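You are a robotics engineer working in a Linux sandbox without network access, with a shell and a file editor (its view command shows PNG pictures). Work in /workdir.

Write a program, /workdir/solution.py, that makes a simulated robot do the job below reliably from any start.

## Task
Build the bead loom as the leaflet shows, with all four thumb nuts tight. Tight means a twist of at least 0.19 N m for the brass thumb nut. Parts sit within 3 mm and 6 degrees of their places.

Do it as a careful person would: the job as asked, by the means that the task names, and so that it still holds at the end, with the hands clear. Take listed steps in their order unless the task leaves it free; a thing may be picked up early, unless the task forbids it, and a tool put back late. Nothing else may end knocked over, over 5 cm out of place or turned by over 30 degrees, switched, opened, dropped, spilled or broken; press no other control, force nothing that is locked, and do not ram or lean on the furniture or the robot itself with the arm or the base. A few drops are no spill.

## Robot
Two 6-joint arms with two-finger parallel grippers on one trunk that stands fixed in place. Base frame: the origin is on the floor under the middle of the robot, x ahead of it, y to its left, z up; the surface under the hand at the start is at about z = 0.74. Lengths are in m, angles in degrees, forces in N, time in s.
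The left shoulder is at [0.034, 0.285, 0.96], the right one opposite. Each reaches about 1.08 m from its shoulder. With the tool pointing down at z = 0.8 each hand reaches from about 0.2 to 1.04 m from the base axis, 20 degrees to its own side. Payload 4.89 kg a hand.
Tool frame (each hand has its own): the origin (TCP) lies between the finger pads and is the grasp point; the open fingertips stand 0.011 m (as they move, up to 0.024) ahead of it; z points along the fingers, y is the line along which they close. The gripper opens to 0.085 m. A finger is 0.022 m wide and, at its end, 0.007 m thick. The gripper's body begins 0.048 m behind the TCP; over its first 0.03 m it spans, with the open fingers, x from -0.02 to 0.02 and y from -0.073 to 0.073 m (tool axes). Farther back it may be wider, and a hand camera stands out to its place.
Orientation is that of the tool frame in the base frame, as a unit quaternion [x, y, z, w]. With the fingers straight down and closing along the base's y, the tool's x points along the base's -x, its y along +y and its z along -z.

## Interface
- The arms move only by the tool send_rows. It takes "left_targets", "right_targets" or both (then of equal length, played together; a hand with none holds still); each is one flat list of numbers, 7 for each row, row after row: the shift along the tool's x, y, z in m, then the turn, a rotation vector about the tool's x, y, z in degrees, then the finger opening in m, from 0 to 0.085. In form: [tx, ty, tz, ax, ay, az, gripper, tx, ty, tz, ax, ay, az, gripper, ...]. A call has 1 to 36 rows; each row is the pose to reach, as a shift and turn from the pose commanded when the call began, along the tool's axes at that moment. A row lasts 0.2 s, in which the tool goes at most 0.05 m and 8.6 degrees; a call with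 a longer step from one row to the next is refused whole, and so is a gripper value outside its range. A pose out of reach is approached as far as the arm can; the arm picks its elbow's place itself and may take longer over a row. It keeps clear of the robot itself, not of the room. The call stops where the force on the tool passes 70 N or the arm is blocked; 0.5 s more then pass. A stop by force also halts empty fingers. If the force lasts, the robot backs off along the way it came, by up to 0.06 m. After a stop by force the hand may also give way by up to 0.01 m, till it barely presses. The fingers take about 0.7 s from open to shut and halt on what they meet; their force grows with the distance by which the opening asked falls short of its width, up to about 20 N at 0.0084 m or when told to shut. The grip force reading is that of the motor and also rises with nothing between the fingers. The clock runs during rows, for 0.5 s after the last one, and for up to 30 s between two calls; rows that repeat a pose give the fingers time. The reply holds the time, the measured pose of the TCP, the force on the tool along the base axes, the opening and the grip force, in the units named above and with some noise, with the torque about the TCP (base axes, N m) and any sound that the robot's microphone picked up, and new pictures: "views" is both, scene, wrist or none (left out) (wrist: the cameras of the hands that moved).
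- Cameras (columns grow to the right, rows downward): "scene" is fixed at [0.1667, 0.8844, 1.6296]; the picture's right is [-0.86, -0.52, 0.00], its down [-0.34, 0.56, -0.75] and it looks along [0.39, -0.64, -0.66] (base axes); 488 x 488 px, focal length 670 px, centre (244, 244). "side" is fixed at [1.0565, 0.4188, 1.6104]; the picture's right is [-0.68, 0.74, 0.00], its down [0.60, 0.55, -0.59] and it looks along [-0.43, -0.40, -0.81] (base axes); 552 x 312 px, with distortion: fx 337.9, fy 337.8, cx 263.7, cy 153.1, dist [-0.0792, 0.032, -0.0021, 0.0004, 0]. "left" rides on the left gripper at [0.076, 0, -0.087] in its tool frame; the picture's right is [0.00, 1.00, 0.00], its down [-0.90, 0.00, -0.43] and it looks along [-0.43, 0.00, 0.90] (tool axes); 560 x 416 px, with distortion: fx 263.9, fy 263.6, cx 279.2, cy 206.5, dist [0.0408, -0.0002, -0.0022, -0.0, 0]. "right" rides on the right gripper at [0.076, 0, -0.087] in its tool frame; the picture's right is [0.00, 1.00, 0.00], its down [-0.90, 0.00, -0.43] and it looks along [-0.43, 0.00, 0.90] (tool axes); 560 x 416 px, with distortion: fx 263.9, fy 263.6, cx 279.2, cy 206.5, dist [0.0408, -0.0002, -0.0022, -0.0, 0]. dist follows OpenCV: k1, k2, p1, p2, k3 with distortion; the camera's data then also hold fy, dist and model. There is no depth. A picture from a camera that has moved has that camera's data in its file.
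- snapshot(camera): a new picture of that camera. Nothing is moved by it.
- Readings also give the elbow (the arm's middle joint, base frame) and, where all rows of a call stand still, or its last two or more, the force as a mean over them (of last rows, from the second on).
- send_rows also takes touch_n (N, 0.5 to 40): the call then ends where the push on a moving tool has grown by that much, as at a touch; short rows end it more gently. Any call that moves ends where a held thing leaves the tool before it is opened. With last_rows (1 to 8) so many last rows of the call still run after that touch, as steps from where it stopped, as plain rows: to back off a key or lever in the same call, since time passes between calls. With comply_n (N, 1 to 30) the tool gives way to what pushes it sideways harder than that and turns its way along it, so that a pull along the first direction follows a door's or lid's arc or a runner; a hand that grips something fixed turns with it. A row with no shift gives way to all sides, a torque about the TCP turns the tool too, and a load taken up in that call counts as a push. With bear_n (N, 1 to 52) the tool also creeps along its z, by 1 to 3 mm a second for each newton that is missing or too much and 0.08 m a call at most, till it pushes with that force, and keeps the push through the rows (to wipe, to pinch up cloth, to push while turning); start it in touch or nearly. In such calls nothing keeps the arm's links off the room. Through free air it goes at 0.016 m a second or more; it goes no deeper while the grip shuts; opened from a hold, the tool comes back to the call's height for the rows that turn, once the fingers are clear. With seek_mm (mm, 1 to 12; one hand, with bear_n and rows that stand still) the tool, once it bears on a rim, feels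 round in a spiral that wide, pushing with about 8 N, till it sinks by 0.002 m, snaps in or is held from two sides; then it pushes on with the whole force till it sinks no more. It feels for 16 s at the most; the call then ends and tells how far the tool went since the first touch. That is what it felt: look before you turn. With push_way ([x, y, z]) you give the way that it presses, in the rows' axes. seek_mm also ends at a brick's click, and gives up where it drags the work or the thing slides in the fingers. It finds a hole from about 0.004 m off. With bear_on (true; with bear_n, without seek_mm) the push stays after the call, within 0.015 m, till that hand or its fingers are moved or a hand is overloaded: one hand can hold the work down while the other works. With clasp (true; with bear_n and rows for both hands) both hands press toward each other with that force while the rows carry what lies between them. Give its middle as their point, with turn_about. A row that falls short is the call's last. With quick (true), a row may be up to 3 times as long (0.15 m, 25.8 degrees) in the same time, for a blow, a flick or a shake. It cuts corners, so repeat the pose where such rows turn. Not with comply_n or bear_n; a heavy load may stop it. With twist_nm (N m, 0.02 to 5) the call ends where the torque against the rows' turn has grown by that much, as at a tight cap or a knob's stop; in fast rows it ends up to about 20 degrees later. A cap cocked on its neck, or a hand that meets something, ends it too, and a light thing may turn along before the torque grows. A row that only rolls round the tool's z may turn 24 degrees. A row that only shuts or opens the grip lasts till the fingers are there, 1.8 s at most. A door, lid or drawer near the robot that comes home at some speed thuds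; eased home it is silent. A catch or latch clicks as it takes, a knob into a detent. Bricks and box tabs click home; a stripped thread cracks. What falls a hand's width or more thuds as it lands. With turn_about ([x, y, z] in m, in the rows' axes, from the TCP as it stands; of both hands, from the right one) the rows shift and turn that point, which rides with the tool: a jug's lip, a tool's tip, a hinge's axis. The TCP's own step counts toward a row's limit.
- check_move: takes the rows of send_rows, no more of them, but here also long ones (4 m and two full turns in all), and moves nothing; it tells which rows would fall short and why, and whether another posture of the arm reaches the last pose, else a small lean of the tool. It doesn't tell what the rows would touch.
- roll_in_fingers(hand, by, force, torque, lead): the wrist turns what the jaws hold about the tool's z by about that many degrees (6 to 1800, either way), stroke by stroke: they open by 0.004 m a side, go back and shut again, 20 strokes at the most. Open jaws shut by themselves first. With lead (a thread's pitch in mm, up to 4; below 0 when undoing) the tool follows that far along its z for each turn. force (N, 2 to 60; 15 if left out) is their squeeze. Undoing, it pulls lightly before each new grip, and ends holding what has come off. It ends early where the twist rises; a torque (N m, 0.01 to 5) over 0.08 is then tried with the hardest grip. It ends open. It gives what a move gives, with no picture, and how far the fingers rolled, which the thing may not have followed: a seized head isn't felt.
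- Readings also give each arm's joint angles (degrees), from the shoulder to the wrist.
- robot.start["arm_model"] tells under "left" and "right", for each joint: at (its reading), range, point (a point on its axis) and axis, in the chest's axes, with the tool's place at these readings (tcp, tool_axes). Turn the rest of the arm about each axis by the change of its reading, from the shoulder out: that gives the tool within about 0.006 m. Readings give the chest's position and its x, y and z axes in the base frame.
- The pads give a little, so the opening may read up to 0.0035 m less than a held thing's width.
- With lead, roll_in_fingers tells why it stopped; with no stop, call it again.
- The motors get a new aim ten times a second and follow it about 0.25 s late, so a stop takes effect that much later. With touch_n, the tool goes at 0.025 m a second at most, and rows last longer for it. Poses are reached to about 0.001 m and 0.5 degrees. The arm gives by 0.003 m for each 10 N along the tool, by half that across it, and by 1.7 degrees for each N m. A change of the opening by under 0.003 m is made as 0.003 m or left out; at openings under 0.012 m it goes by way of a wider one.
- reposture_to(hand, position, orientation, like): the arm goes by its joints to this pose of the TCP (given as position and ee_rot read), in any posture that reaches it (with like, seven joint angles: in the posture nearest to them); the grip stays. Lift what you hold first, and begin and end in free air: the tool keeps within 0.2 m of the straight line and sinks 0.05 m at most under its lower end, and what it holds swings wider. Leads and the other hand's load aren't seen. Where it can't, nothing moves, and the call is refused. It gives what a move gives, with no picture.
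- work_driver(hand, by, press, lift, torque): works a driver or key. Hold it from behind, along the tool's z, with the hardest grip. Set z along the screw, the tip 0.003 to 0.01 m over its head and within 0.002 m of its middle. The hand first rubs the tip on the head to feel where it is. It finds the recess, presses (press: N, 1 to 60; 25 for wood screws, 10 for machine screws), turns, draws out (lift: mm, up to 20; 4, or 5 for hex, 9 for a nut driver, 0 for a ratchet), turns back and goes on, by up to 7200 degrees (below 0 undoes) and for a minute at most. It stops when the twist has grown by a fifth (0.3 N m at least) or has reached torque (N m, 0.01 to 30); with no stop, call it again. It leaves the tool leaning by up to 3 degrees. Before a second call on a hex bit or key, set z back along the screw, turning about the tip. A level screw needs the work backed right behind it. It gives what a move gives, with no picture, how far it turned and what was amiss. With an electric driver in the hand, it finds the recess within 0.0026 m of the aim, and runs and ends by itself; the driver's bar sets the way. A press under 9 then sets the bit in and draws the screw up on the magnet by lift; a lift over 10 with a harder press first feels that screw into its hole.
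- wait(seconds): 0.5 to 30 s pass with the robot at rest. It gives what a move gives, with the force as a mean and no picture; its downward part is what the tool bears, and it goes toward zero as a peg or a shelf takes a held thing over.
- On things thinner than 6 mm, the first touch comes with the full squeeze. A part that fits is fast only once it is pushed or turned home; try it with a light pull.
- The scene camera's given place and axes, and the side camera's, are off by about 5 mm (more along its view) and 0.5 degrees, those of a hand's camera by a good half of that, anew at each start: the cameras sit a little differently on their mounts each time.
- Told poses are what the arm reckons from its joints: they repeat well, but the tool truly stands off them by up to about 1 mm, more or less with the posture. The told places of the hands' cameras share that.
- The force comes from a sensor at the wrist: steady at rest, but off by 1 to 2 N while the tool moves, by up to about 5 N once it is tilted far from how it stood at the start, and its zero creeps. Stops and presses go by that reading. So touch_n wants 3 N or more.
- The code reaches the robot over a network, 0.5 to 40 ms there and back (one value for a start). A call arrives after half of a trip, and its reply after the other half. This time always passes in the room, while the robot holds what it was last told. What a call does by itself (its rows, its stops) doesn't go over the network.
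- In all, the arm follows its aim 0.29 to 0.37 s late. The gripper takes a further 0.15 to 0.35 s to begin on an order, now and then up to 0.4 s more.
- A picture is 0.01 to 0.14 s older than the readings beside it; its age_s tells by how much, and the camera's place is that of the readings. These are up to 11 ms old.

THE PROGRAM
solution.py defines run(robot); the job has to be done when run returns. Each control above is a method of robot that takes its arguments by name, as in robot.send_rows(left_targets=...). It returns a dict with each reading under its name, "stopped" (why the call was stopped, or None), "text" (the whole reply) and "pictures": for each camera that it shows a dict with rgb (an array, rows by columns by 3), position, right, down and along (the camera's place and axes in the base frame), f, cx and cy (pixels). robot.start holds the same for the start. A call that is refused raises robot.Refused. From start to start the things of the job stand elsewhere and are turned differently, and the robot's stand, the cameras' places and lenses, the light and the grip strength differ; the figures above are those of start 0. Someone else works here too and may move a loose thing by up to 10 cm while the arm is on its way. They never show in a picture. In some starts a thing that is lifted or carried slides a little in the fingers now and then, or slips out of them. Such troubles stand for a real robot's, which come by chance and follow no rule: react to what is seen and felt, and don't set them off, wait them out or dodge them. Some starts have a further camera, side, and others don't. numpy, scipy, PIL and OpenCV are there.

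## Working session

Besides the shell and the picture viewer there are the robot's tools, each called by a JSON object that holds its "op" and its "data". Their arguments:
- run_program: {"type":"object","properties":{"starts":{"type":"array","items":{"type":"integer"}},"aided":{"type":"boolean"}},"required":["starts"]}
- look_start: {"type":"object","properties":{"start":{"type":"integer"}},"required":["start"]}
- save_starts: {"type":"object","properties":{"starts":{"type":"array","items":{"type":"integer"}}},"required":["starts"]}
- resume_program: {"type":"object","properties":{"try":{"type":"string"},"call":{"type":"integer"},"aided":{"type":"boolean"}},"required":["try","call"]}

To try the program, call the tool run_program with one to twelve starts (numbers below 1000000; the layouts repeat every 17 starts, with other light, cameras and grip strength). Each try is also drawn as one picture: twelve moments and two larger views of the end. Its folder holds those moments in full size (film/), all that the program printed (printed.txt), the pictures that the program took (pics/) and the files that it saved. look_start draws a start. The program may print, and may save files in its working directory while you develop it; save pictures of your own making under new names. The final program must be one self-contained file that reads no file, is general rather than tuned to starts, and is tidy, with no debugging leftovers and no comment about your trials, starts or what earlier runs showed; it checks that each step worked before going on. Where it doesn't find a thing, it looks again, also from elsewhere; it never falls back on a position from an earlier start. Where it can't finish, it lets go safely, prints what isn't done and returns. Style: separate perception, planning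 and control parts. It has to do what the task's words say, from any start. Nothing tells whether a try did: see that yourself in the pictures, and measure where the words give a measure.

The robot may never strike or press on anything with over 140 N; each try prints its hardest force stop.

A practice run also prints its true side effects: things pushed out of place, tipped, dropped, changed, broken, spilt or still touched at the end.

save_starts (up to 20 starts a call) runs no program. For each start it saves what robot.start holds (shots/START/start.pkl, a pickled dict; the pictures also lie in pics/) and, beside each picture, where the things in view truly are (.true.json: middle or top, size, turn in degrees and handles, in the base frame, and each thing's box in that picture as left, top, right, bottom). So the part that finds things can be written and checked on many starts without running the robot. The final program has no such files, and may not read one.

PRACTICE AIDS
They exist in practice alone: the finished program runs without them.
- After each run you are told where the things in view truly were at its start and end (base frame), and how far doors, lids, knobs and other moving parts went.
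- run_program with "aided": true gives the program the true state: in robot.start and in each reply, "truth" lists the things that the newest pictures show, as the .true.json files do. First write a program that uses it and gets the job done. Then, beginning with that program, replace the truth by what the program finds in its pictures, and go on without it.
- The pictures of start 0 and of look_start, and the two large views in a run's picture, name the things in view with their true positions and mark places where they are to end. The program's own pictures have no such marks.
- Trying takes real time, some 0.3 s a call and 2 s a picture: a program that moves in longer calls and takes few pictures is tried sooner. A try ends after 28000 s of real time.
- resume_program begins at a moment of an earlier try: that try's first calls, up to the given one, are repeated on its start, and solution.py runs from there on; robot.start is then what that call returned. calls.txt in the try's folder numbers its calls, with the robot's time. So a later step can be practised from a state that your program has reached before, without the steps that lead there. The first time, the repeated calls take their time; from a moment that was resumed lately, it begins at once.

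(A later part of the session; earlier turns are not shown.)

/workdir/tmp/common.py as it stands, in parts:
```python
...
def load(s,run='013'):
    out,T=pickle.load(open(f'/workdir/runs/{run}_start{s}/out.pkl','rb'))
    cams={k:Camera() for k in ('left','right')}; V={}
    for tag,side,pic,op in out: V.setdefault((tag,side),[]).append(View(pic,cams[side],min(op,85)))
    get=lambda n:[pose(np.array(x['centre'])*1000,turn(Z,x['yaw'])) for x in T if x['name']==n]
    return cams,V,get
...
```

```bash
cd /workdir && cat src/30_search.py src/40_reach.py src/50_arm.py
```

```text
# ============================================================================ perception: finding things

TABLE_GUESS = 740.0
WORK_AREA = ((340, -720), (1000, 720))
EDGE_BINS = 12
LEAST_QUALITY = 0.2


class Grid:
    """A box of space cut into cells, and what some views show at each cell."""

    def __init__(self, views, low, high, step):
        self.views, self.low, self.step = views, np.array(low, float), step
        axes = [np.arange(a, b + step / 2, step) for a, b in zip(low, high)]
        points = np.stack(np.meshgrid(*axes, indexing='ij'), -1)
        self.pixels = [view.project(points).astype(np.float32) for view in views]
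        self.seen = [sample(view.clear, pixels) for view, pixels in zip(views, self.pixels)]
        self.witnesses = sum(self.seen)

    def material(self, name, least_witnesses=1.0):
        total = sum(sample(view.material(name), pixels) * seen
                    for view, pixels, seen in zip(self.views, self.pixels, self.seen))
        return total / np.maximum(self.witnesses, least_witnesses)

    def edge_directions(self):
        """For a flat grid: how clearly an edge runs near each cell, for each direction of its normal."""
        total = np.zeros(self.witnesses.shape[:2] + (EDGE_BINS,), np.float32)
        for view, pixels, seen in zip(self.views, self.pixels, self.seen):
            flat = sample(view.smooth, pixels[:, :, 0])
            slope_x, slope_y = np.gradient(flat, axis=(0, 1))
            usable = cv2.erode(seen[:, :, 0], np.ones((5, 5), np.uint8))
            for k in range(EDGE_BINS):
                cos, sin = math.cos(k * np.pi / EDGE_BINS), math.sin(k * np.pi / EDGE_BINS)
                across = np.linalg.norm(cos * slope_x + sin * slope_y, axis=2)
                along = np.linalg.norm(sin * slope_x - cos * slope_y, axis=2)
                total[..., k] += cv2.dilate(ramp(across - 2.5 * along, 1, 12) * usable, np.ones((3, 3), np.uint8))
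        return total / np.maximum(self.witnesses, 1)


def best_matches(evidence, templates, count, apart):
    """Slides templates over evidence[x, y, layer] and returns the best (score, cell, template index).

    A template is (cell offsets, weights, the layers that its middle may take).
    """
    margin = max(np.abs(offsets).max() for offsets, _, _ in templates)
    padded = np.pad(evidence.astype(np.float32).transpose(2, 0, 1), margin)
    width, depth = evidence.shape[:2]
    best, which, layer = np.full((width, depth), -1.0), np.zeros((width, depth), int), np.zeros((width, depth), int)
    for index, (offsets, weights, layers) in enumerate(templates):
        score = np.zeros((len(layers), width, depth), np.float32)
        for (x, y, z), weight in zip(offsets + margin, np.float32(weights)):
            score += weight * padded[z + layers[0]:z + layers[-1] + 1, x:x + width, y:y + depth]
        better = score.max(0) > best
        best[better], which[better], layer[better] = score.max(0)[better], index, score.argmax(0)[better] + layers[0]
    peaks = np.argwhere((best == ndimage.maximum_filter(best, 2 * apart + 1)) & (best > 0))
    found = [(best[x, y], np.array([x, y, layer[x, y]]), which[x, y]) for x, y in peaks]
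    return sorted(found, key=lambda match: -match[0])[:count]


def thinned(rows, count):
    return rows[np.random.default_rng(0).permutation(len(rows))[:count]]


def flat_candidates(shape, height, views, table, area=WORK_AREA, count=5):
    """Likely poses of a large level thing, from its edges at a height above the table."""
    grid = Grid(views, (*area[0], table + height), (*area[1], table + height), 2.0)
    evidence = cv2.GaussianBlur(grid.edge_directions(), (0, 0), 1.0)[::2, ::2]
    rows = thinned(shape.fixed_edges, 90)
    yaws, templates = np.arange(0, 180, 2.5), []
    for yaw in yaws:
        points, tangents = rows[:, :3] @ turn(Z, yaw).T, rows[:, 3:6] @ turn(Z, yaw).T
        bins = np.round((np.arctan2(tangents[:, 1], tangents[:, 0]) / np.pi + 0.5) * EDGE_BINS) % EDGE_BINS
        templates.append((np.c_[np.round(points[:, :2] / 4), bins].astype(int), np.full(len(rows), 1 / len(rows)), [0]))
    return [(score, Thing(shape, pose((*(grid.low[:2] + 4 * cell[:2]), table), turn(Z, yaws[index]))))
            for score, cell, index in best_matches(evidence, templates, count, 10)]


def find_leaflet(views, table):
    """The leaning leaflet, as a white sheet with no white in front of it or beside it."""
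    grid = Grid(views, (500, -600, table), (1250, 600, table + 260), 10.0)
    along = np.linspace(-195, 195, 14)
    sheet = [(0, y, z) for y in along for z in (12, 40, 90)]
    round_it = [(-15, y, 8) for y in along] * 2 + [(0, y, z) for y in (-230, 230) for z in (5, 15, 25, 35)] * 2
    weights = np.r_[np.full(len(sheet), 1 / len(sheet)), np.full(len(round_it), -1 / len(round_it))]
    rotations = [turn(Z, yaw) @ turn(Y, LEAFLET_LEAN) for yaw in range(-45, 46, 3)]
    templates = [(np.round(np.array(sheet + round_it) @ rotation.T / 10).astype(int), weights, [0])
                 for rotation in rotations]
    for score, cell, index in best_matches(grid.material('paper') - 0.5 * (grid.witnesses > 0), templates, 1, 5):
        if score > 0.5:
            return Thing(LEAFLET, pose(grid.low + 10 * cell, rotations[index]))
    return None


def resting_rotations(shape):
    """The ways in which a part may lie, as far as a coarse look tells them apart."""
    if shape is NUT:
        return [np.eye(3)] + [turn(Z, yaw) @ turn(X, 90) for yaw in range(0, 180, 30)]
    if shape in BARS:
        return [turn(Z, yaw) @ turn(Y, 90 + pitch) for yaw in range(0, 180, 6) for pitch in (0, -8, 8)]
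    rolls = (0, 90) if shape is CHEEK else (0,)
    return [turn(Z, yaw) @ turn(X, roll) for yaw in np.arange(0, 180, 7.5) for roll in rolls]


def look_alikes(shape):
    """Turns of a part that change its outline little."""
    if shape is NUT:
        tilts = [np.eye(3)] + [turn(Z, yaw) @ turn(X, 35) for yaw in range(0, 360, 60)]
        return tilts + [turn(X, 180)]
    if shape in BARS:
        return [np.eye(3)]
    return [turn(X, roll) for roll in ((0, 180, 90, -90) if shape is KEEPER else (0, 180))]


@functools.cache
def part_templates(shape, step, highest):
    """For each resting rotation: cells that show the part's colour, and cells round it that don't."""
    templates, reach = [], math.ceil((shape.radius + 8) / step)
    cells = np.stack(np.meshgrid(*[np.arange(-reach, reach + 1)] * 3), -1).reshape(-1, 3)
    for rotation in resting_rotations(shape):
        heights = shape.corners @ rotation[2]
        near = cells[(cells[:, 2] * step >= heights.min()) & (cells[:, 2] * step <= heights.max())]
        near = near[shape.distance(near * step @ rotation) < 12]
        distance = np.min([solid.distance(near * step @ rotation) for solid in shape.coloured], axis=0)
        inside = thinned(near[distance < -0.5], 40)
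        beside = (near[:, 2] >= np.median(inside[:, 2])) & (near[:, 2] <= inside[:, 2].max())
        outside = thinned(near[beside & (distance > 3) & (distance < (30 if shape is ROLLER else 8))], 40)
        weights = np.r_[np.full(len(inside), 1 / len(inside)), np.full(len(outside), -1 / len(outside))]
        layers = range(round(-heights.min() / step), round((highest - heights.min()) / step) + 1)
        templates.append((np.vstack([inside, outside]), weights, layers))
    return templates


def part_candidates(grid, shape, highest, count):
    """Likely poses of a kind of part whose underside is at most so high above the grid's floor."""
    rotations = resting_rotations(shape)
    matches = best_matches(grid.material(shape.material, min(1.5, len(grid.views))),
                           part_templates(shape, grid.step, highest), count, 3)
    return [(score, Thing(shape, pose(grid.low + grid.step * cell, rotations[index])))
            for score, cell, index in matches]


def overlap(thing, others):
    """The share of a thing that would lie inside others."""
    points = place(thing.pose, core_points(thing.shape))
    return max([(other.distance(points) < -1).mean() for other in others], default=0.0)


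@functools.cache
def core_points(shape):
    return thinned(shape.filling(3.0), 150)


def colour_share(thing, views, others=()):
    """How much of what should show a part's colour does show it."""
    points = core_points(thing.shape) if thing.shape is not ROLLER else np.outer(np.r_[-50:-35, 36:51], Z)
    points, shares = place(thing.pose, points), []
    for view in views:
        pixels = view.project(points)
        shown = (sample(view.clear, pixels) > 0.99) & ~hidden(points, view.eye, others)
        shares.append(sample(view.material(thing.shape.material), pixels[shown]))
    return np.concatenate(shares).sum() / max(sum(map(len, shares)), len(points) / 2)


def levelled(thing):
    """The pose with a slight tilt taken out, or None where the thing plainly leans."""
    axes = thing.pose[:3, :3].T
    if thing.shape in BARS:
        tilted, straight = axes[2], axes[2] * (1, 1, 0)
    else:
        tilted = axes[np.abs(axes[:, 2]).argmax()]
        straight = Z * np.sign(tilted[2])
    if angle_between(tilted, straight) > (2.0 if thing.shape in BARS else 6.0):
        return None
    return pose(thing.position, align(tilted, straight) @ axes.T)


def refine(thing, views, others, reaches=(4, 2.5, 1.5)):
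    """Fits a loose part in any attitude, and lays it level if it nearly is."""
    thing.quality = fit(thing, views, others, FREE, reaches)
    if levelled(thing) is not None:
        thing.pose = levelled(thing)
        thing.quality = fit(thing, views, others, UPRIGHT, (1.5,))
    return thing


def detect_parts(views, area, table, wanted, fixed, highest=26):
    """The loose parts in an area: at most wanted[shape] of each kind, none of them inside a fixed thing."""
    grid = Grid(views, (*area[0], table), (*area[1], table + highest + 48), 3.0)
    found = []
    for shape, count in wanted.items():
        options = []
        for score, guess in part_candidates(grid, shape, highest, 2 * count + 2) if count else ():
            if score < 0.25 or overlap(guess, found + options) > 0.3:
                continue
            trials = [Thing(shape, guess.pose @ pose(rotation=change)) for change in look_alikes(shape)]
            best = max((refine(trial, views, fixed + found) for trial in trials),
                       key=lambda trial: trial.quality + 0.03 * trial.pose[2, 2])
            best.score, best.colour = score, colour_share(best, views, fixed + found)
            if best.quality > LEAST_QUALITY and best.colour > 0.3 and overlap(best, fixed + found + options) < 0.2:
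                options.append(best)
        found += sorted(options, key=lambda part: -part.quality - part.score)[:count]
    return found


# ============================================================================ planning: what the arms reach

SIDES = {'left': 1, 'right': -1}
LONGEST_STRETCH, WRIST_RANGE = 795.0, 160.0


def facing(yaw, lean=0.0):
    """Fingers down, leaning away from the camera; at yaw 0 the camera is on the robot's side."""
    return turn(Z, yaw) @ turn(Y, -lean) @ np.diag([-1.0, 1.0, -1.0])


def yaw_of(tool):
    return heading(-(align(tool[:3, 2], -Z) @ tool[:3, 0]))


def lean_of(tool):
    return angle_between(tool[:3, 2], -Z)


def shoulder(side):
    return np.array([60.0, 420.0 * SIDES[side], 960.0])


def posture(side, tool):
    """How far the arm stretches from shoulder to wrist, and the heading of its plane."""
    wrist = tool[:3, 3] - 242 * tool[:3, 2] - shoulder(side)
    aside = math.degrees(math.asin(min(1.0, 134 / max(math.hypot(*wrist[:2]), 1.0))))
    plane = heading(wrist) + SIDES[side] * aside
    across = turn(Z, plane) @ Y
    return np.linalg.norm(wrist - (wrist @ across) * across - 100 * unit(np.cross(tool[:3, 2], across))), plane


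def reachable(side, tool):
    stretch, plane = posture(side, tool)
    return stretch < LONGEST_STRETCH and abs(yaw_of(tool) - plane) < WRIST_RANGE


def pulled_in(side, tool):
    """The pose, moved toward the shoulder as far as it takes to reach it."""
    while posture(side, tool)[0] > LONGEST_STRETCH - 10:
        tool = shifted(tool, 10 * unit((shoulder(side) - tool[:3, 3]) * (1, 1, 0)))
    return tool


def viewpoint(spot, distance, yaw, lean=0.0):
    """The hand's pose that puts a spot in the middle of what its camera sees beside the fingers."""
    rotation = facing(yaw, lean)
    return pose(spot - rotation @ (distance * turn(Y, -12) @ Z + CAMERA_MOUNT[:3, 3]), rotation)


# ============================================================================ control: one arm

ROW_SHIFT, ROW_TURN, ROWS_PER_CALL = 45.0, 8.0, 36
AIM_GRAIN = looseness(0.35, 0.16)


def path(start, end, step=ROW_SHIFT, turn_step=ROW_TURN):
    """Poses along a straight line. The wrist turns by way of yaw 0, as it cannot go right round."""
    yaws = yaw_of(start), yaw_of(end)
    leans = [tool[:3, :3] @ facing(yaw).T for tool, yaw in zip((start, end), yaws)]
    leans = [Rotation.from_matrix(lean).as_rotvec() for lean in leans]
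    degrees = math.hypot(yaws[1] - yaws[0], math.degrees(np.linalg.norm(leans[1] - leans[0])))
    count = math.ceil(max(gap_between(start, end)[0] / step, degrees / turn_step, 1))
    return [pose(start[:3, 3] + share * (end[:3, 3] - start[:3, 3]),
                 Rotation.from_rotvec(leans[0] + share * (leans[1] - leans[0])).as_matrix()
                 @ facing(yaws[0] + share * (yaws[1] - yaws[0]))) for share in np.arange(1, count + 1) / count]


def gap_between(start, end):
    """The distance and the angle from one pose to another."""
    twist = pose_twist(inverse(start) @ end)
    return np.linalg.norm(twist[:3]), math.degrees(np.linalg.norm(twist[3:]))


class Arm:
    """Moves one hand by poses in the base frame and keeps its latest readings.

    Rows count from the commanded pose, which is not told and which the arm only follows in steps of
    a millimetre and half a degree. So `aim` estimates it, from what was asked and what was reached.
    """

    def __init__(self, robot, side):
        self.robot, self.side, self.camera = robot, side, Camera()
        self.offset = np.zeros(3)
        self.asked_opening = FULLY_OPEN
        self.take_in(robot.start)

    def take_in(self, reply, asked=None):
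        told = pose(1000 * np.array(reply[self.side + '_position']),
                    Rotation.from_quat(reply[self.side + '_ee_rot']).as_matrix())
        self.opening = 1000 * reply[self.side + '_grip_width']
        self.force = np.array(reply[self.side + '_wrist_force'])
        self.stopped, self.reply = reply['stopped'], reply
        picture = (reply.get('pictures') or {}).get(self.side)
        self.view = None if picture is None else View(picture, self.camera, min(self.opening, FULLY_OPEN))
        if self.view:
            self.offset = self.view.tool[:3, 3] - told[:3, 3]
        self.tool = self.view.tool if self.view else shifted(told, self.offset)
        self.follow_aim(None if self.stopped else asked)

    def follow_aim(self, asked):
        if asked is not None:
            miss = pose_twist(inverse(asked) @ self.tool)
            self.miss = miss
            doubt = self.doubt + (0.3 * AIM_GRAIN) ** 2
            doubt[:3] += doubt[3] * gap_between(self.aim, asked)[0] ** 2
            if (miss ** 2 < 12 * (doubt + AIM_GRAIN ** 2)).all():
                gain = doubt / (doubt + AIM_GRAIN ** 2)
                self.aim, self.doubt = asked @ twist_pose(gain * miss), (1 - gain) * doubt
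                return
        self.aim, self.doubt = self.tool, AIM_GRAIN ** 2

    def send(self, poses, opening=None, look=False, **options):
        if opening is not None:
            self.asked_opening = float(np.clip(opening, 0, FULLY_OPEN))
        rows = []
        for twist in (pose_twist(inverse(self.aim) @ goal) for goal in poses):
            rows += [*(twist[:3] / 1000).tolist(), *np.degrees(twist[3:]).tolist(), self.asked_opening / 1000]
        if look:
            options['views'] = 'wrist'
        self.take_in(self.robot.send_rows(**{self.side + '_targets': rows}, **options), poses[-1])

    def move(self, *goals, step=ROW_SHIFT, turn_step=ROW_TURN, rest=0, look=False, **options):
        """Goes through the goals on straight lines. Returns False where something stopped it."""
        poses = [tool for start, end in zip((self.aim, *goals), goals) for tool in path(start, end, step, turn_step)]
        poses += [goals[-1]] * rest
        while poses:
            count = sum(1 for _ in itertools.takewhile(lambda tool: abs(yaw_of(tool) - yaw_of(self.aim)) < 170,
                                                       poses[:ROWS_PER_CALL]))
            self.send(poses[:count], look=look and count == len(poses), **options)
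            poses = [] if self.stopped else poses[count:]
        return not self.stopped

    def look(self):
        self.send([self.aim], look=True)
        return self.view

    def grip(self, opening, look=False):
        self.send([self.aim] * 3, opening, look=look)
```

```bash
cd /workdir && cat tmp/common.py tmp/c1.py tmp/d1.py tmp/d2.py dev/e8.py && ls tmp dev runs | head -150
```

```text
import pickle, sys, glob, json, time
sys.path.insert(0,'/workdir/tmp'); from mont import mont
for f in sorted(glob.glob('/workdir/src/*.py')): exec(compile(open(f).read(),f,'exec'))
np.set_printoptions(precision=2,suppress=True,linewidth=170)
def draw(view,things,others=(),box=None,z=3,pad=12,hand=True):
    E=[Edges(t,view,([view.hand] if hand else [])+[o for o in others if o is not t]).measure(2) for t in things]
    uv=np.vstack([e.pixels for e in E]+[view.project(np.array([t.position for t in things]))])
    if box is None: box=np.r_[np.clip(uv.min(0)-pad,0,view.size-20),np.maximum(uv.max(0)+pad,20)].astype(int)
    box=np.array(box)
    im=cv2.resize(view.rgb[box[1]:box[3],box[0]:box[2],::-1],None,fx=z,fy=z,interpolation=cv2.INTER_CUBIC)
    for e in E:
        for p,a in zip((e.pixels-box[:2]+.5)*z-.5,e.agreement()): cv2.circle(im,(int(p[0]*16),int(p[1]*16)),int(8+3*z),(0,255,0) if a>.5 else (255,0,255),-1,cv2.LINE_AA,4)
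    return im
def truth(s,name): return [pose(np.array(t['centre'])*1000,turn(Z,t['yaw'])) for t in json.load(open(f'/workdir/shots/{s}/pics/000_side.true.json'))['things'] if t['name']==name]
STARTS=(0,2,3,5,7,9,10,12,13,15)
def load(s,run='013'):
    out,T=pickle.load(open(f'/workdir/runs/{run}_start{s}/out.pkl','rb'))
    cams={k:Camera() for k in ('left','right')}; V={}
    for tag,side,pic,op in out: V.setdefault((tag,side),[]).append(View(pic,cams[side],min(op,85)))
    get=lambda n:[pose(np.array(x['centre'])*1000,turn(Z,x['yaw'])) for x in T if x['name']==n]
    return cams,V,get
def loadcal(s):
    cams,V,get=load(s); r=pickle.load(open('/workdir/tmp/cal.pkl','rb'))[s]
    for k in cams: cams[k].error,cams[k].cast=r[k][:2]
    return cams,V,get,Thing(BASE,r['right'][2])
def ortho(v,F,hx,hy,z,step=0.5):
    P=np.stack(np.meshgrid(np.arange(-hx,hx+step/2,step),np.arange(hy,-hy-step/2,-step),[z]),-1)[:,:,0]
    return sample(v.rgb[:,:,::-1].astype(np.float32),v.project(place(F,P))).astype(np.uint8)
exec(open('/workdir/tmp/common.py').read())
res={}
for s in STARTS:
    cams,V,get=load(s); res[s]={}
    for side in cams:
        b=Thing(BASE,lifted(get('loom base')[0],-43)); t0=b.position.copy()
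        q=calibrate(cams[side],V['calib',side],b); balance_colours(cams[side],V['calib',side],b)
        v=V['over',side][0]; P=np.stack(np.meshgrid(np.arange(420,720,5.),np.arange(-700,700,5.),[740.]),-1).reshape(-1,3); px=v.project(P); ok=sample(v.clear,px)>.99
        t=sample(v.tint,px[ok])[:,:2]; m=np.median(t[t[:,0]>np.percentile(t[:,0],55)],0)
        print(s,side[0],round(q,2),(b.position-t0).round(1),'cast',cams[side].cast,'table',m-cams[side].cast)
        res[s][side]=(cams[side].error,cams[side].cast,b.pose)
pickle.dump(res,open('tmp/cal.pkl','wb'))
exec(open('/workdir/tmp/common.py').read())
for s in STARTS:
    cams,V,get=load(s); O=V['over','left']+V['over','right']; t=time.time()
    tb=get('loom base')[0]
    c=flat_candidates(BASE,BASE_TOP,O,740); t1=time.time()-t
    print(s,'base',[(round(float(q),2),round(float(np.linalg.norm((b.position-tb[:3,3])[:2])))) for q,b in c[:3]],end=' ')
    c=flat_candidates(PLAIN_TRAY,TRAY_RIM,O,740)
    print('tray',[(round(float(q),2),*b.position[:2].astype(int).tolist()) for q,b in c[:4]],end=' ')
    t=time.time(); l=find_leaflet(O,740); print('leaf',l and (l.position[:2],round(heading(l.pose[:3,0]))),round(t1,1),round(time.time()-t,1))
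exec(open('/workdir/tmp/common.py').read())
NAMES={CHEEK:'loom cheek',KEEPER:'axle keeper',DISH:'bead dish',SPRING:'spring bar',ROLLER:'warp roller',NUT:'brass thumb nut'}
ims=[]
for s in STARTS:
    cams,V,get,base=loadcal(s); O=V['over','left']+V['over','right']; l=find_leaflet(O,740)
    print(s,'leaf',l and (l.position[:2],round(heading(l.pose[:3,0]))),end=' ')
    for _,tray in flat_candidates(PLAIN_TRAY,TRAY_RIM,O,740,count=2):
        side='left' if tray.position[1]>0 else 'right'; W=V['inspect',side]; t=time.time()
        q=fit(tray,W,[],UPRIGHT,(6,4,2,1.5))
        c=tray.position[:2]; P=detect_parts(W,(c-200,c+200),740+(side=='right'),{CHEEK:4,KEEPER:4,DISH:1,SPRING:2,ROLLER:2,NUT:4},[base])
        print(f'| tray {q:.2f} z{tray.position[2]:.0f} {time.time()-t:.0f}s',end=' ')
        for p in P:
            T=get(NAMES[p.shape]); e=min(np.linalg.norm(x[:3,3]-p.position) for x in T)
            tilt=abs(90-angle_between(p.pose[:3,2],Z)) if p.shape in BARS else angle_between(p.pose[:3,2],Z)
            if side=='right' or s in (0,12) or e>2 or tilt>1: print(f'{p.shape.name[:2]}({p.score*100:.0f},{p.quality*100:.0f},{p.colour*100:.0f} e{e:.0f}'+(f' t{tilt:.0f})' if tilt>.5 else ')'),end=' ')
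        print('n',len(P),end=' ')
        if side=='right': ims.append(draw(W[1],P+[tray],P,box=(110,0,450,300),z=1.3))
    print()
mont(ims[:9],3,'tmp/a.png')
import pickle
def run(robot):
    A = {s: Arm(robot, s) for s in SIDES}; out = []
    T = robot.start['truth']; get = lambda *n: [np.array(x['centre']) * 1000 for x in T if x['name'] in n]
    base = get('loom base')[0] * (1, 1, 0) + 762 * Z
    park = lambda s: pose((430, 520 * SIDES[s], 1060), facing(0))
    def see(a, tag, tool):
        ok = a.move(pulled_in(a.side, tool), rest=1, look=True)
        out.append((tag, a.side, a.reply['pictures'][a.side], a.opening))
        if not ok or gap_between(a.tool, pulled_in(a.side, tool))[0] > 2: print(tag, a.side, a.stopped, gap_between(a.tool, pulled_in(a.side, tool)))
    A['left'].move(park('left'))
    for s, names in (('right', ('warp roller', 'spring bar', 'bead dish', 'brass thumb nut')), ('left', ('loom cheek', 'axle keeper'))):
        a = A[s]
        for x in (520, 720): see(a, 'over', pose((x, 240 * SIDES[s], 1100), facing(0)))
        a.move(pulled_in(s, lifted(viewpoint(base, 230, 0), 100)))
        for yaw in (-70, 70, 0):
            a.asked_opening = 35 if yaw == 0 else 85
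            see(a, 'calib', viewpoint(base, 230, yaw, 8))
        a.asked_opening = 85
        a.move(lifted(a.tool, 90))
        p = np.array(get(*names)); spot = (p.min(0) + p.max(0)) / 2; spot[2] = 755
        for yaw in (-105, 0, 105): see(a, 'inspect', viewpoint(spot, 320, yaw, 12))
        a.move(park(s))
    pickle.dump((out, T), open('out.pkl', 'wb'))
dev:
e1.py
e2.py
e3.py
e4.py
e5.py
e6.py
e7.py
e8.py
lib.py

runs:
002_start0
003_start0
003_start1
003_start11
004_start1
006_start16
007_start16
008_start16
009_start16
010_start16
011_start16
012_start16
013_start0
013_start10
013_start12
013_start13
013_start15
013_start2
013_start3
013_start5
013_start7
013_start9

tmp:
a.png
b.png
ba.py
c1.py
cal.pkl
common.py
d1.py
d2.py
d3.py
d4.py
dims.py
edges.py
geo.py
mont.py
mounts.pkl
q.py
t1.py
t2.py
t3.py
t4.py
t5.py
t6.py
t7.py
t8.py
v.py
```

```bash
cd /workdir && cat dev/e4.py dev/e7.py; cat shots/0/pics/000_scene.true.json | head -80
```

```text
import pickle
def facing(yaw): return turn(Z, yaw) @ np.diag([-1.0, 1, -1])
def run(robot):
    A = {s: Arm(robot, s) for s in ('left', 'right')}; L, R = A['left'], A['right']
    get = lambda n: [pose(np.array(x['centre']) * 1000, turn(Z, x['yaw'])) for x in robot.start['truth'] if x['name'] == n]
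    base = Thing(BASE, lifted(get('loom base')[0], -43)); byaw = heading(base.pose[:3, 0])
    park = {'left': pose((450, 450, 1000), facing(0)), 'right': pose((450, -450, 1000), facing(0))}
    out = []
    def log(a, tag):
        print(f"{tag:10s} t={a.reply['time_s']:.0f}", (place(inverse(base.pose), a.tool[:3, 3])).round(2), 'F', a.force, 'T', a.reply[a.side + '_ft_torque'], 'w', a.opening, (a.stopped or '')[:70])
    def keep(a, tag, things): out.append((tag, a.side, a.reply['pictures'][a.side], a.opening, a.camera.error.copy(), [(t.shape.name, t.pose.copy()) for t in things]))
    zs = {}
    for a in (R, L):
        (L if a is R else R).move(park['left' if a is R else 'right'])
        V = []
        for yaw in (-80, 80, 0):
            Rm = facing(yaw); a.move(pose(base.position + Rm @ (30, 0, 0) + 165 * Z, Rm), rest=1, look=True, opening=35 if yaw == 0 else 85); V.append(a.view)
        print('calib', calibrate(a.camera, V, base), base.position); balance_colours(a.camera, V, base); zs[a.side] = base.position[2]
    placed = []
    def rise(a, z=890): a.move(lifted(a.tool, max(0, z - a.tool[2, 3])))
    def pick(a, t, yaw, width, tipz, opening):
        Rm = facing(yaw); G = lambda: pose((*t.position[:2], tipz(t) + fingertip(width)), Rm)
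        a.move(pose((*t.position[:2], 890), Rm), lifted(G(), 45), opening=opening, rest=1, look=True)
        t.pose = lifted(t.pose, zs[a.side] - 740.5)
        q = fit(t, [a.view], spread=looseness((10, 10, .2), (.02, .02, 20)))
        ax = t.pose[:3, 2] if t.shape in BARS else t.pose[:3, 0]
        if t.shape is not NUT: Rm = facing(yaw + wrap(heading(ax) - yaw, 90))
        a.move(lifted(G(), 25), G(), step=15, rest=1); print('  err', np.round(a.error(G()), 2)); a.settle(G()); print('  err', np.round(a.error(G()), 2))
        a.grip(0, look=True); log(a, 'grip')
        H0 = inverse(a.tool) @ t.pose
        q2 = fit(t, [a.view], spread=BETWEEN_PADS, axes=a.tool[:3, :3]); H = inverse(a.tool) @ t.pose; keep(a, 'held', [t])
        d = pose_twist(H @ inverse(H0)); print('  pick', t.shape.name, round(q, 2), round(q2, 2), H0[:3, 3].round(2), H[:3, 3].round(2), np.degrees(d[3:]).round(2))
        rise(a); return H0
    def put(a, t, H, seat, clear, first):
        goal = lambda: base.pose @ seat @ inverse(H)
        top = lifted(goal(), clear); a.move(lifted(top, max(0, 890 - top[2, 3])), top, rest=1, look=True)
        base.pose[2, 3] = zs[a.side]; t.pose = a.tool @ H; b0 = base.position.copy()
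        q = fit(base, [a.view], [t] + placed, looseness((10, 10, .1), (.02, .02, 20)))
        q2 = fit(t, [a.view], spread=BETWEEN_PADS, axes=a.tool[:3, :3]); H1 = inverse(a.tool) @ t.pose; keep(a, 'hover', [t, base])
        print('  hover', round(q, 2), (base.position - b0).round(2), round(q2, 2), (H1 - H)[:3, 3].round(2), np.degrees(pose_twist(H1 @ inverse(H))[3:]).round(2))
        a.settle(lifted(goal(), clear)); log(a, 'above')
        z = lambda: round(place(inverse(base.pose), place(a.tool, H[:3, 3]))[2] - seat[2, 3], 2)
        a.move(lifted(goal(), clear - first), step=2, touch_n=4); log(a, f'in {z()}')
        if t.shape is not NUT:
            a.move(lifted(goal(), -4), step=4, touch_n=8); log(a, f'down {z()}')
        t.pose = base.pose @ seat
    def free(a, t, opening):
        a.grip(opening); a.move(lifted(a.tool, 50), step=20, rest=1, look=True); placed.append(t)
        q = fit(t, [a.view], [base], looseness((3, 3, 3), (.02, .02, 3))); keep(a, 'after', [t, base])
        print('  after', round(q, 2), (inverse(base.pose) @ t.pose)[:3, 3].round(2)); rise(a)
    try:
        for T, stud in zip(get('loom cheek'), STUDS[::-1]):
            t = Thing(CHEEK, T); H = pick(L, t, heading(T[:3, 0]), 14, lambda t: t.position[2] + 3, 32)
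            put(L, t, H, pose((*stud, POCKET_FLOOR + 23)), 74, 12); free(L, t, 24)
        L.move(park['left'])
        t = Thing(DISH, get('bead dish')[0]); H = pick(R, t, 0, 50, lambda t: t.position[2] - 3, 66)
        put(R, t, H, pose((0, 0, RECESS_FLOOR + 9)), 20, 12); free(R, t, 60)
        for name, shape, off in (('spring bar', SPRING, -19), ('warp roller', ROLLER, 19)):
            for T, end in zip(get(name), (-1, 1)):
                t = Thing(shape, T @ pose(rotation=turn(X, 90))); w = 14 if shape is SPRING else 22
                H = pick(R, t, 0, w, lambda t: t.position[2] - 7, w + 12)
                seat = pose((end * (105 + off), 0, POCKET_FLOOR + 37), turn(X, 90))
                put(R, t, H, seat, 22, 16); free(R, t, w + 7)
        R.move(park['right'])
        for T, stud in zip(get('axle keeper'), STUDS[::-1]):
            t = Thing(KEEPER, T); H = pick(L, t, heading(T[:3, 0]), 14, lambda t: t.position[2] - 1.5, 32)
            put(L, t, H, pose((*stud, POCKET_FLOOR + 48.5)), 30, 14); free(L, t, 24)
        L.move(park['left'])
    finally:
        pickle.dump(out, open('out.pkl', 'wb'))
def run(robot):
    a = Arm(robot, 'right'); f = open('log.txt', 'w')
    base = Thing(BASE, twist_pose(np.array([557.5441, -56.0074, 740.5085, 0.0013, 0.001, -1.2021])))
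    def log(tag):
        tr = [(x['name'][-4:], x['yaw'], x['centre'][2]) for x in a.reply.get('truth', []) if x['name'] in ('brass thumb nut', 'loom base') and abs(x['centre'][1]) < .2] if a.view else ''
        print(f"{tag:6s} t={a.reply['time_s']:.0f}", (place(inverse(base.pose), a.tool[:3, 3])).round(1), 'yaw %.1f' % heading(-a.tool[:3, 0]), 'F', a.force, 'T', a.reply[a.side + '_ft_torque'], 'w', round(a.opening, 1), a.reply['right_grasp_force'], (a.stopped or '')[:60], tr, file=f, flush=True)
    a.asked_opening = 36; log('start'); print([l for l in a.reply['text'].split('\n') if 'allow' in l], file=f)
    P = lambda yaw: pose(place(base.pose, (-105, 40, 77.5 + fingertip(24.4))), facing(yaw))
    a.move(P(100), turn_step=20, rest=1, look=True); log('open'); a.grip(0); log('grip')
    a.move(P(-60), twist_nm=0.1, turn_step=20, look=True); log('turn')
    for rep in range(3):
        if not a.stopped:
            a.grip(36); a.move(P(100), turn_step=20, rest=1); a.grip(0); log('grip'); a.move(P(-60), twist_nm=0.1, turn_step=20, look=True); log('turn')
    a.grip(36); a.move(P(90), rest=1, look=True); log('open'); a.grip(0); log('grip')
    for k in range(1, 25):
        a.move(P(90 - 3 * k), rest=2, look=k % 4 == 0); log('step')
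    a.grip(36, look=True); log('open')
{"time_s": 0.0, "things": [{"name": "loom base", "centre": [0.734, -0.026, 0.783], "size": [0.3, 0.12, 0.086], "yaw": -95.0, "tilt": 0, "foot_top_z": [0.74, 0.826], "box": [169, 164, 302, 278]}, {"name": "loom cheek", "centre": [0.616, 0.213, 0.769], "size": [0.064, 0.014, 0.046], "yaw": -77.0, "tilt": 0, "foot_top_z": [0.746, 0.792], "box": [214, 289, 234, 333]}, {"name": "axle keeper", "centre": [0.595, 0.305, 0.753], "size": [0.064, 0.014, 0.015], "yaw": -77.0, "tilt": 0, "foot_top_z": [0.746, 0.761], "box": [195, 339, 216, 372]}, {"name": "loom cheek", "centre": [0.672, 0.226, 0.769], "size": [0.064, 0.014, 0.046], "yaw": -77.0, "tilt": 0, "foot_top_z": [0.746, 0.792], "box": [182, 282, 204, 325]}, {"name": "axle keeper", "centre": [0.651, 0.318, 0.753], "size": [0.064, 0.014, 0.015], "yaw": -77.0, "tilt": 0, "foot_top_z": [0.746, 0.761], "box": [162, 331, 185, 363]}, {"name": "loom cheek", "centre": [0.729, 0.239, 0.769], "size": [0.064, 0.014, 0.046], "yaw": -77.0, "tilt": 0, "foot_top_z": [0.746, 0.792], "box": [152, 275, 175, 317]}, {"name": "axle keeper", "centre": [0.708, 0.331, 0.753], "size": [0.064, 0.014, 0.015], "yaw": -77.0, "tilt": 0, "foot_top_z": [0.746, 0.761], "box": [130, 323, 154, 355]}, {"name": "loom cheek", "centre": [0.785, 0.252, 0.769], "size": [0.064, 0.014, 0.046], "yaw": -77.0, "tilt": 0, "foot_top_z": [0.746, 0.792], "box": [122, 268, 147, 310]}, {"name": "axle keeper", "centre": [0.764, 0.344, 0.753], "size": [0.064, 0.014, 0.015], "yaw": -77.0, "tilt": 0, "foot_top_z": [0.746, 0.761], "box": [99, 315, 124, 346]}, {"name": "warp roller", "centre": [0.756, -0.24, 0.762], "size": [0.022, 0.104, 0.022], "yaw": -88.0, "tilt": 0, "foot_top_z": [0.751, 0.773], "box": [260, 159, 301, 175]}, {"name": "spring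 bar", "centre": [0.591, -0.448, 0.747], "size": [0.014, 0.104, 0.014], "yaw": -125.0, "tilt": 124, "foot_top_z": [0.737, 0.757], "box": [370, 139, 395, 163]}, {"name": "warp roller", "centre": [0.758, -0.328, 0.762], "size": [0.022, 0.104, 0.022], "yaw": -88.0, "tilt": 0, "foot_top_z": [0.751, 0.773], "box": [278, 141, 318, 156]}, {"name": "spring bar", "centre": [0.713, -0.464, 0.747], "size": [0.014, 0.104, 0.014], "yaw": 68.0, "tilt": 20, "foot_top_z": [0.738, 0.756], "box": [324, 124, 354, 143]}, {"name": "bead dish", "centre": [0.642, -0.349, 0.755], "size": [0.07, 0.05, 0.018], "yaw": 180.0, "tilt": 0, "foot_top_z": [0.746, 0.764], "box": [328, 149, 363, 173]}, {"name": "brass thumb nut", "centre": [0.616, -0.251, 0.753], "size": [0.025, 0.025, 0.014], "yaw": 92.0, "tilt": 0, "foot_top_z": [0.746, 0.76], "box": [332, 181, 343, 190]}, {"name": "brass thumb nut", "centre": [0.617, -0.296, 0.753], "size": [0.025, 0.025, 0.014], "yaw": 92.0, "tilt": 0, "foot_top_z": [0.746, 0.76], "box": [340, 171, 351, 180]}]}
```

View /workdir/start0/pics/000_scene.png

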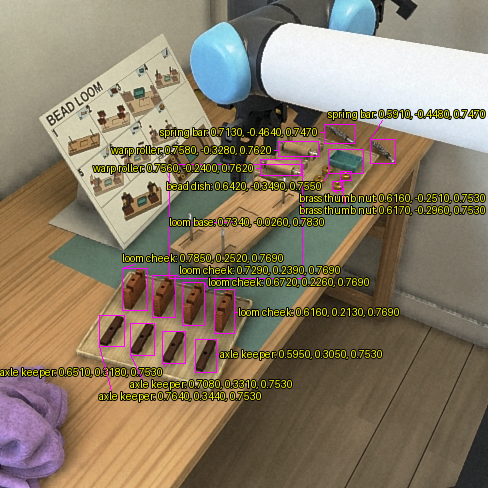

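```bash
cd /workdir && time python tmp/c1.py && time python tmp/d2.py
```

```text
0 l 0.95 [-0.2  1.2 -0.5] cast [-0.02 -0.25] table [ 0.16 -0.1 ]
0 r 0.94 [0.7 1.8 1.6] cast [ 0.01 -0.3 ] table [ 0.27 -0.17]
2 l 0.93 [-0.9 -0.2  0. ] cast [ 0.05 -0.27] table [ 0.23 -0.13]
2 r 0.94 [-0.9 -0.5  1.3] cast [ 0.05 -0.29] table [ 0.23 -0.17]
3 l 0.93 [-0.3  0.1 -0.1] cast [ 0.02 -0.28] table [ 0.23 -0.16]
3 r 0.94 [ 0.3 -0.   1.8] cast [ 0.04 -0.27] table [ 0.24 -0.16]
5 l 0.93 [-0.3 -0.6  0. ] cast [ 0.06 -0.31] table [ 0.19 -0.13]
5 r 0.92 [0.3 0.6 1. ] cast [ 0.03 -0.28] table [ 0.24 -0.16]
7 l 0.94 [-1.  -0.6 -0.2] cast [ 0.04 -0.32] table [ 0.2  -0.16]
7 r 0.95 [-1.2  0.3  2.2] cast [ 0.11 -0.38] table [ 0.27 -0.17]
9 l 0.96 [ 0.4 -0.1  0.6] cast [ 0.04 -0.3 ] table [ 0.24 -0.15]
9 r 0.96 [-0.3  0.6  0.6] cast [ 0.02 -0.32] table [ 0.25 -0.16]
10 l 0.95 [ 0.2  1.2 -0.2] cast [ 0.16 -0.38] table [ 0.19 -0.11]
10 r 0.93 [-0.   0.6  1. ] cast [-0.01 -0.3 ] table [ 0.3  -0.18]
12 l 0.94 [ 0.2 -0.3 -0. ] cast [ 0.03 -0.22] table [ 0.15 -0.12]
12 r 0.95 [-0.1  0.3  1.7] cast [ 0.02 -0.23] table [ 0.25 -0.16]
13 l 0.95 [-0.1 -0.5  0.2] cast [ 0.08 -0.23] table [ 0.23 -0.16]
13 r 0.91 [-0.4 -0.7  1.2] cast [ 0.07 -0.26] table [ 0.23 -0.16]
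15 l 0.91 [ 0.5 -0.3  1. ] cast [ 0.03 -0.28] table [ 0.21 -0.15]
15 r 0.95 [1.1 0.4 1.2] cast [ 0.04 -0.32] table [ 0.3  -0.18]
0 leaf (array([900., -50.]), 3) | tray 0.85 z740 4s ch(68,95,86 e2) ch(65,92,76 e2) ch(74,83,77 e1 t180) ch(68,50,85 e3 t180) ke(83,93,80 e1) ke(80,96,70 e1) ke(79,94,74 e1) ke(78,94,70 e1) sp(39,41,86 e572 t5) sp(26,25,32 e859 t9) ro(29,25,43 e507 t11) ro(30,22,39 e638) n 12 | tray 0.85 z741 3s di(94,76,82 e3 t180) sp(84,55,90 e1) sp(83,44,89 e2) ro(72,75,79 e1) ro(68,78,79 e2) nu(95,83,98 e46) nu(92,80,94 e1) nu(74,81,67 e2) nu(74,80,70 e46) n 9 
2 leaf (array([ 910., -160.]), 9) | tray 0.87 z740 3s sp(28,35,37 e786 t9) n 9 | tray 0.87 z741 4s di(96,66,88 e1) sp(76,53,76 e2 t2) sp(78,50,78 e2 t11) ro(71,77,81 e1 t2) ro(64,73,97 e2) nu(98,85,99 e1) nu(93,81,99 e2) nu(90,77,100 e50) nu(93,66,95 e44 t14) n 9 
3 leaf (array([ 920., -130.]), 0) | tray 0.86 z742 3s di(98,80,87 e1) sp(79,56,78 e1) sp(84,51,81 e5) ro(79,84,81 e1) ro(76,82,81 e1) nu(92,86,99 e87) nu(92,69,100 e1) nu(73,83,70 e58) nu(70,79,68 e1) n 9 | tray 0.83 z739 3s ch(72,90,84 e2) ch(67,90,75 e2) ch(67,87,82 e2) ch(73,80,76 e1 t180) sp(44,37,98 e414 t15) sp(35,26,57 e461 t6) ro(50,25,57 e529 t8) ro(34,26,41 e701 t5) n 12 
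5 leaf (array([860., -30.]), 0) | tray 0.56 z736 3s sp(27,26,37 e607 t20) ro(31,30,32 e619 t3) ro(29,27,37 e738 t5) n 11 | tray 0.90 z740 4s di(98,61,84 e1 t169) sp(80,62,77 e2) sp(78,56,79 e2) ro(72,76,78 e1) ro(69,73,73 e1) nu(91,79,97 e1 t41) nu(91,79,98 e124 t40) nu(75,85,70 e1) nu(72,77,70 e70) n 9 
7 leaf (array([ 910., -130.]), 0) | tray 0.87 z740 3s sp(39,29,51 e614 t2) sp(29,32,54 e503 t7) ro(48,35,54 e631 t10) ro(49,29,34 e558 t4) n 12 | tray 0.89 z741 4s di(99,75,84 e1) sp(83,61,78 e3 t4) sp(85,45,81 e1 t3) ro(64,76,83 e1 t3) ro(59,77,83 e1) nu(92,84,94 e44) nu(88,78,92 e2) nu(90,68,97 e1 t17) nu(74,81,68 e80) n 9 
9 leaf (array([760., -90.]), -9) | tray 0.85 z741 4s di(99,76,86 e1) sp(88,63,83 e4) sp(82,48,85 e2) ro(79,80,86 e1) ro(78,79,84 e1) nu(94,84,98 e149 t39) nu(94,81,97 e1) nu(75,84,69 e1) nu(69,80,69 e55 t7) n 9 | tray 0.88 z740 3s ch(68,86,75 e1 t180) ch(60,81,66 e1 t180) ch(67,51,78 e5) sp(33,34,42 e493) sp(33,26,40 e774) ro(39,31,49 e524 t3) ro(32,25,45 e680 t5) n 12 
10 leaf (array([740., -60.]), 0) | tray 0.85 z739 3s ch(66,89,72 e1 t180) ch(59,85,67 e1 t180) ro(29,25,35 e531 t6) ro(29,25,31 e552 t17) n 10 | tray 0.87 z741 3s di(95,67,82 e1 t170) sp(80,52,82 e4) sp(84,46,83 e1) ro(58,71,76 e1) ro(63,60,53 e4 t7) nu(93,79,97 e1) nu(91,81,96 e119 t41) nu(91,77,96 e130 t36) nu(69,82,66 e1) n 9 
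12 leaf (array([900.,  90.]), 0) | tray 0.86 z740 3s ch(70,86,75 e1) ch(69,86,83 e1) ch(69,84,83 e1) ch(64,88,70 e1) ke(80,88,60 e1 t7) ke(73,93,56 e1) ke(83,81,73 e1 t13) ke(80,81,65 e0) sp(36,24,49 e744 t18) ro(36,35,32 e600) ro(28,28,45 e471 t12) n 11 | tray 0.87 z741 3s di(97,68,85 e0) sp(77,53,86 e0) sp(75,53,82 e3 t10) ro(57,65,65 e1 t5) ro(80,38,98 e165 t2) nu(97,84,98 e1) nu(81,81,82 e61) nu(75,84,70 e82) nu(67,76,69 e1 t10) n 9 
13 leaf (array([ 960., -100.]), 9) | tray 0.55 z737 3s ch(63,86,73 e1 t180) sp(33,28,36 e461 t5) sp(36,23,42 e605 t15) ro(47,25,41 e521 t11) ro(44,20,38 e459) n 12 | tray 0.83 z741 4s di(98,64,86 e0) sp(74,57,76 e2) sp(78,49,78 e1) ro(54,70,76 e1) ro(58,27,74 e25) nu(96,86,99 e1) nu(92,78,98 e1 t40) nu(88,81,99 e192 t35) nu(74,82,69 e64) n 9 
15 leaf (array([ 820., -170.]), -3) | tray 0.82 z740 3s ke(80,86,64 e2 t7) ro(38,31,44 e512) n 9 | tray 0.69 z740 3s di(97,74,82 e1) sp(87,56,87 e2) sp(85,51,87 e2 t2) ro(73,80,83 e1) ro(74,75,80 e1) nu(93,78,96 e135 t32) nu(88,80,99 e200 t6) nu(72,78,67 e1) nu(70,80,66 e1) n 9 
real	0m4.440s
user	0m4.481s
sys	0m0.116s

real	1m12.459s
user	1m12.318s
sys	0m0.876s
```

```bash
cd /workdir && cat > tmp/lay.py <<'E'
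import json,glob,math
for s in range(17):
    T={}
    for f in glob.glob(f'shots/{s}/pics/*.true.json'):
        for t in json.load(open(f))['things']: T[(t['name'],tuple(t['centre']))]=t
    b=[t for t in T.values() if t['name']=='loom base'][0]
    ch=[t for t in T.values() if t['name']=='loom cheek']
    o=f"{s:2d} B{b['centre'][0]*1000:.0f},{b['centre'][1]*1000:.0f},{b['yaw']:.0f} C{sum(t['centre'][0] for t in ch)/len(ch)*1000:.0f},{sum(t['centre'][1] for t in ch)/len(ch)*1000:.0f},{ch[0]['yaw']:.0f} "
    for n,k in (('bead dish','D'),('warp roller','R'),('spring bar','S'),('brass thumb nut','N')):
        o+=k+' '.join(f"({t['centre'][0]*1000:.0f},{t['centre'][1]*1000:.0f},{t['centre'][2]*1000-740:.0f}"+(f",t{t['tilt']}" if k=='N' and t['tilt'] else '')+(f",y{t['yaw']:.0f}" if k!='N' else '')+")" for t in T.values() if t['name']==n)+' '
    print(o)
E
python tmp/lay.py
```

```text
 0 B734,-26,-95 C700,232,-77 D(642,-349,15,y180) R(756,-240,22,y-88) (758,-328,22,y-88) S(591,-448,7,y-125) (713,-464,7,y68) N(616,-251,13) (617,-296,13) 
 1 B550,-68,-98 C554,171,-88 D(494,-425,15,y0) R(648,-279,18,y95) (610,-386,22,y-90) S(606,-335,17,y-100) (660,-472,19,y178) N(511,-494,7) (611,-446,13) 
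 2 B728,-69,-92 C754,208,-92 D(644,-394,15,y-20) R(790,-291,18,y90) (641,-537,11,y-106) S(760,-346,22,y-101) (740,-487,17,y-7) N(630,-282,13) (744,-395,13) 
 3 B763,-137,-88 C727,146,-83 D(647,-467,15,y-1) R(765,-341,22,y-91) (764,-429,22,y-91) S(764,-385,22,y-91) (738,-482,13,y118) N(610,-540,7) (624,-391,13) 
 4 B798,3,-95 C777,241,-90 D(711,-371,15,y0) R(827,-244,22,y-90) (827,-332,22,y-90) S(827,-288,22,y-90) (810,-398,17,y19) N(682,-479,7) (687,-296,13) 
 5 B705,18,-96 C664,298,-90 D(665,-308,15,y-88) R(760,-198,22,y-90) (760,-286,22,y-90) S(760,-242,22,y-90) (760,-330,22,y-90) N(667,-247,13) (645,-387,9,t41) 
 6 B652,-59,-97 C630,180,-89 D(577,-425,15,y0) R(743,-272,23,y81) (704,-495,18,y16) S(693,-342,22,y-90) (664,-468,19,y175) N(579,-490,7) (557,-368,13) 
 7 B757,-59,-79 C724,194,-92 D(634,-424,15,y-2) R(771,-294,19,y126) (751,-389,22,y-92) S(753,-345,22,y-92) (787,-510,7,y108) N(615,-303,13) (625,-485,8,t15) 
 8 B768,-115,-73 C704,144,-96 D(628,-463,15,y102) R(754,-334,22,y-85) (762,-422,22,y-85) S(758,-378,22,y-85) (766,-466,22,y-85) N(616,-354,13) (620,-398,13) 
 9 B541,-58,-71 C544,198,-89 D(506,-421,15,y-4) R(610,-298,22,y-90) (610,-386,22,y-90) S(610,-342,22,y-90) (610,-508,7,y61) N(470,-305,13) (470,-350,13) 
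10 B556,24,-84 C508,278,-92 D(483,-319,15,y-4) R(608,-201,22,y-94) (601,-289,22,y-94) S(605,-245,22,y-94) (592,-409,7,y55) N(500,-185,13) (462,-259,13) 
11 B668,-16,-97 C611,242,-92 D(594,-375,15,y0) R(710,-248,22,y-90) (758,-359,20,y90) S(710,-292,22,y-90) (698,-454,10,y-58) N(570,-255,13) (570,-300,13) 
12 B777,70,-86 C656,340,-97 D(658,-278,15,y4) R(765,-144,22,y-86) (771,-231,22,y-86) S(828,-334,7,y91) (780,-350,13,y-69) N(614,-134,14,t9) (754,-190,13) 
13 B821,-55,-92 C757,200,-90 D(684,-393,15,y-6) R(813,-279,22,y-96) (803,-367,22,y-96) S(808,-323,22,y-96) (799,-410,22,y-96) N(673,-271,13) (662,-451,9,t41) 
14 B570,-79,-94 C529,169,-95 D(494,-425,15,y0) R(610,-298,22,y-90) (610,-386,22,y-90) S(610,-342,22,y-90) (587,-487,16,y12) N(463,-278,14,t8) (464,-490,7) 
15 B661,-86,-86 C614,168,-95 D(594,-425,15,y0) R(710,-298,22,y-90) (710,-386,22,y-90) S(710,-342,22,y-90) (710,-430,22,y-90) N(570,-305,13) (570,-350,13) 
16 B557,-56,-69 C578,190,-86 D(494,-425,15,y0) R(610,-298,22,y-90) (610,-386,22,y-90) S(610,-342,22,y-90) (610,-430,22,y-90) N(452,-342,13) (643,-487,8,t15) 
```

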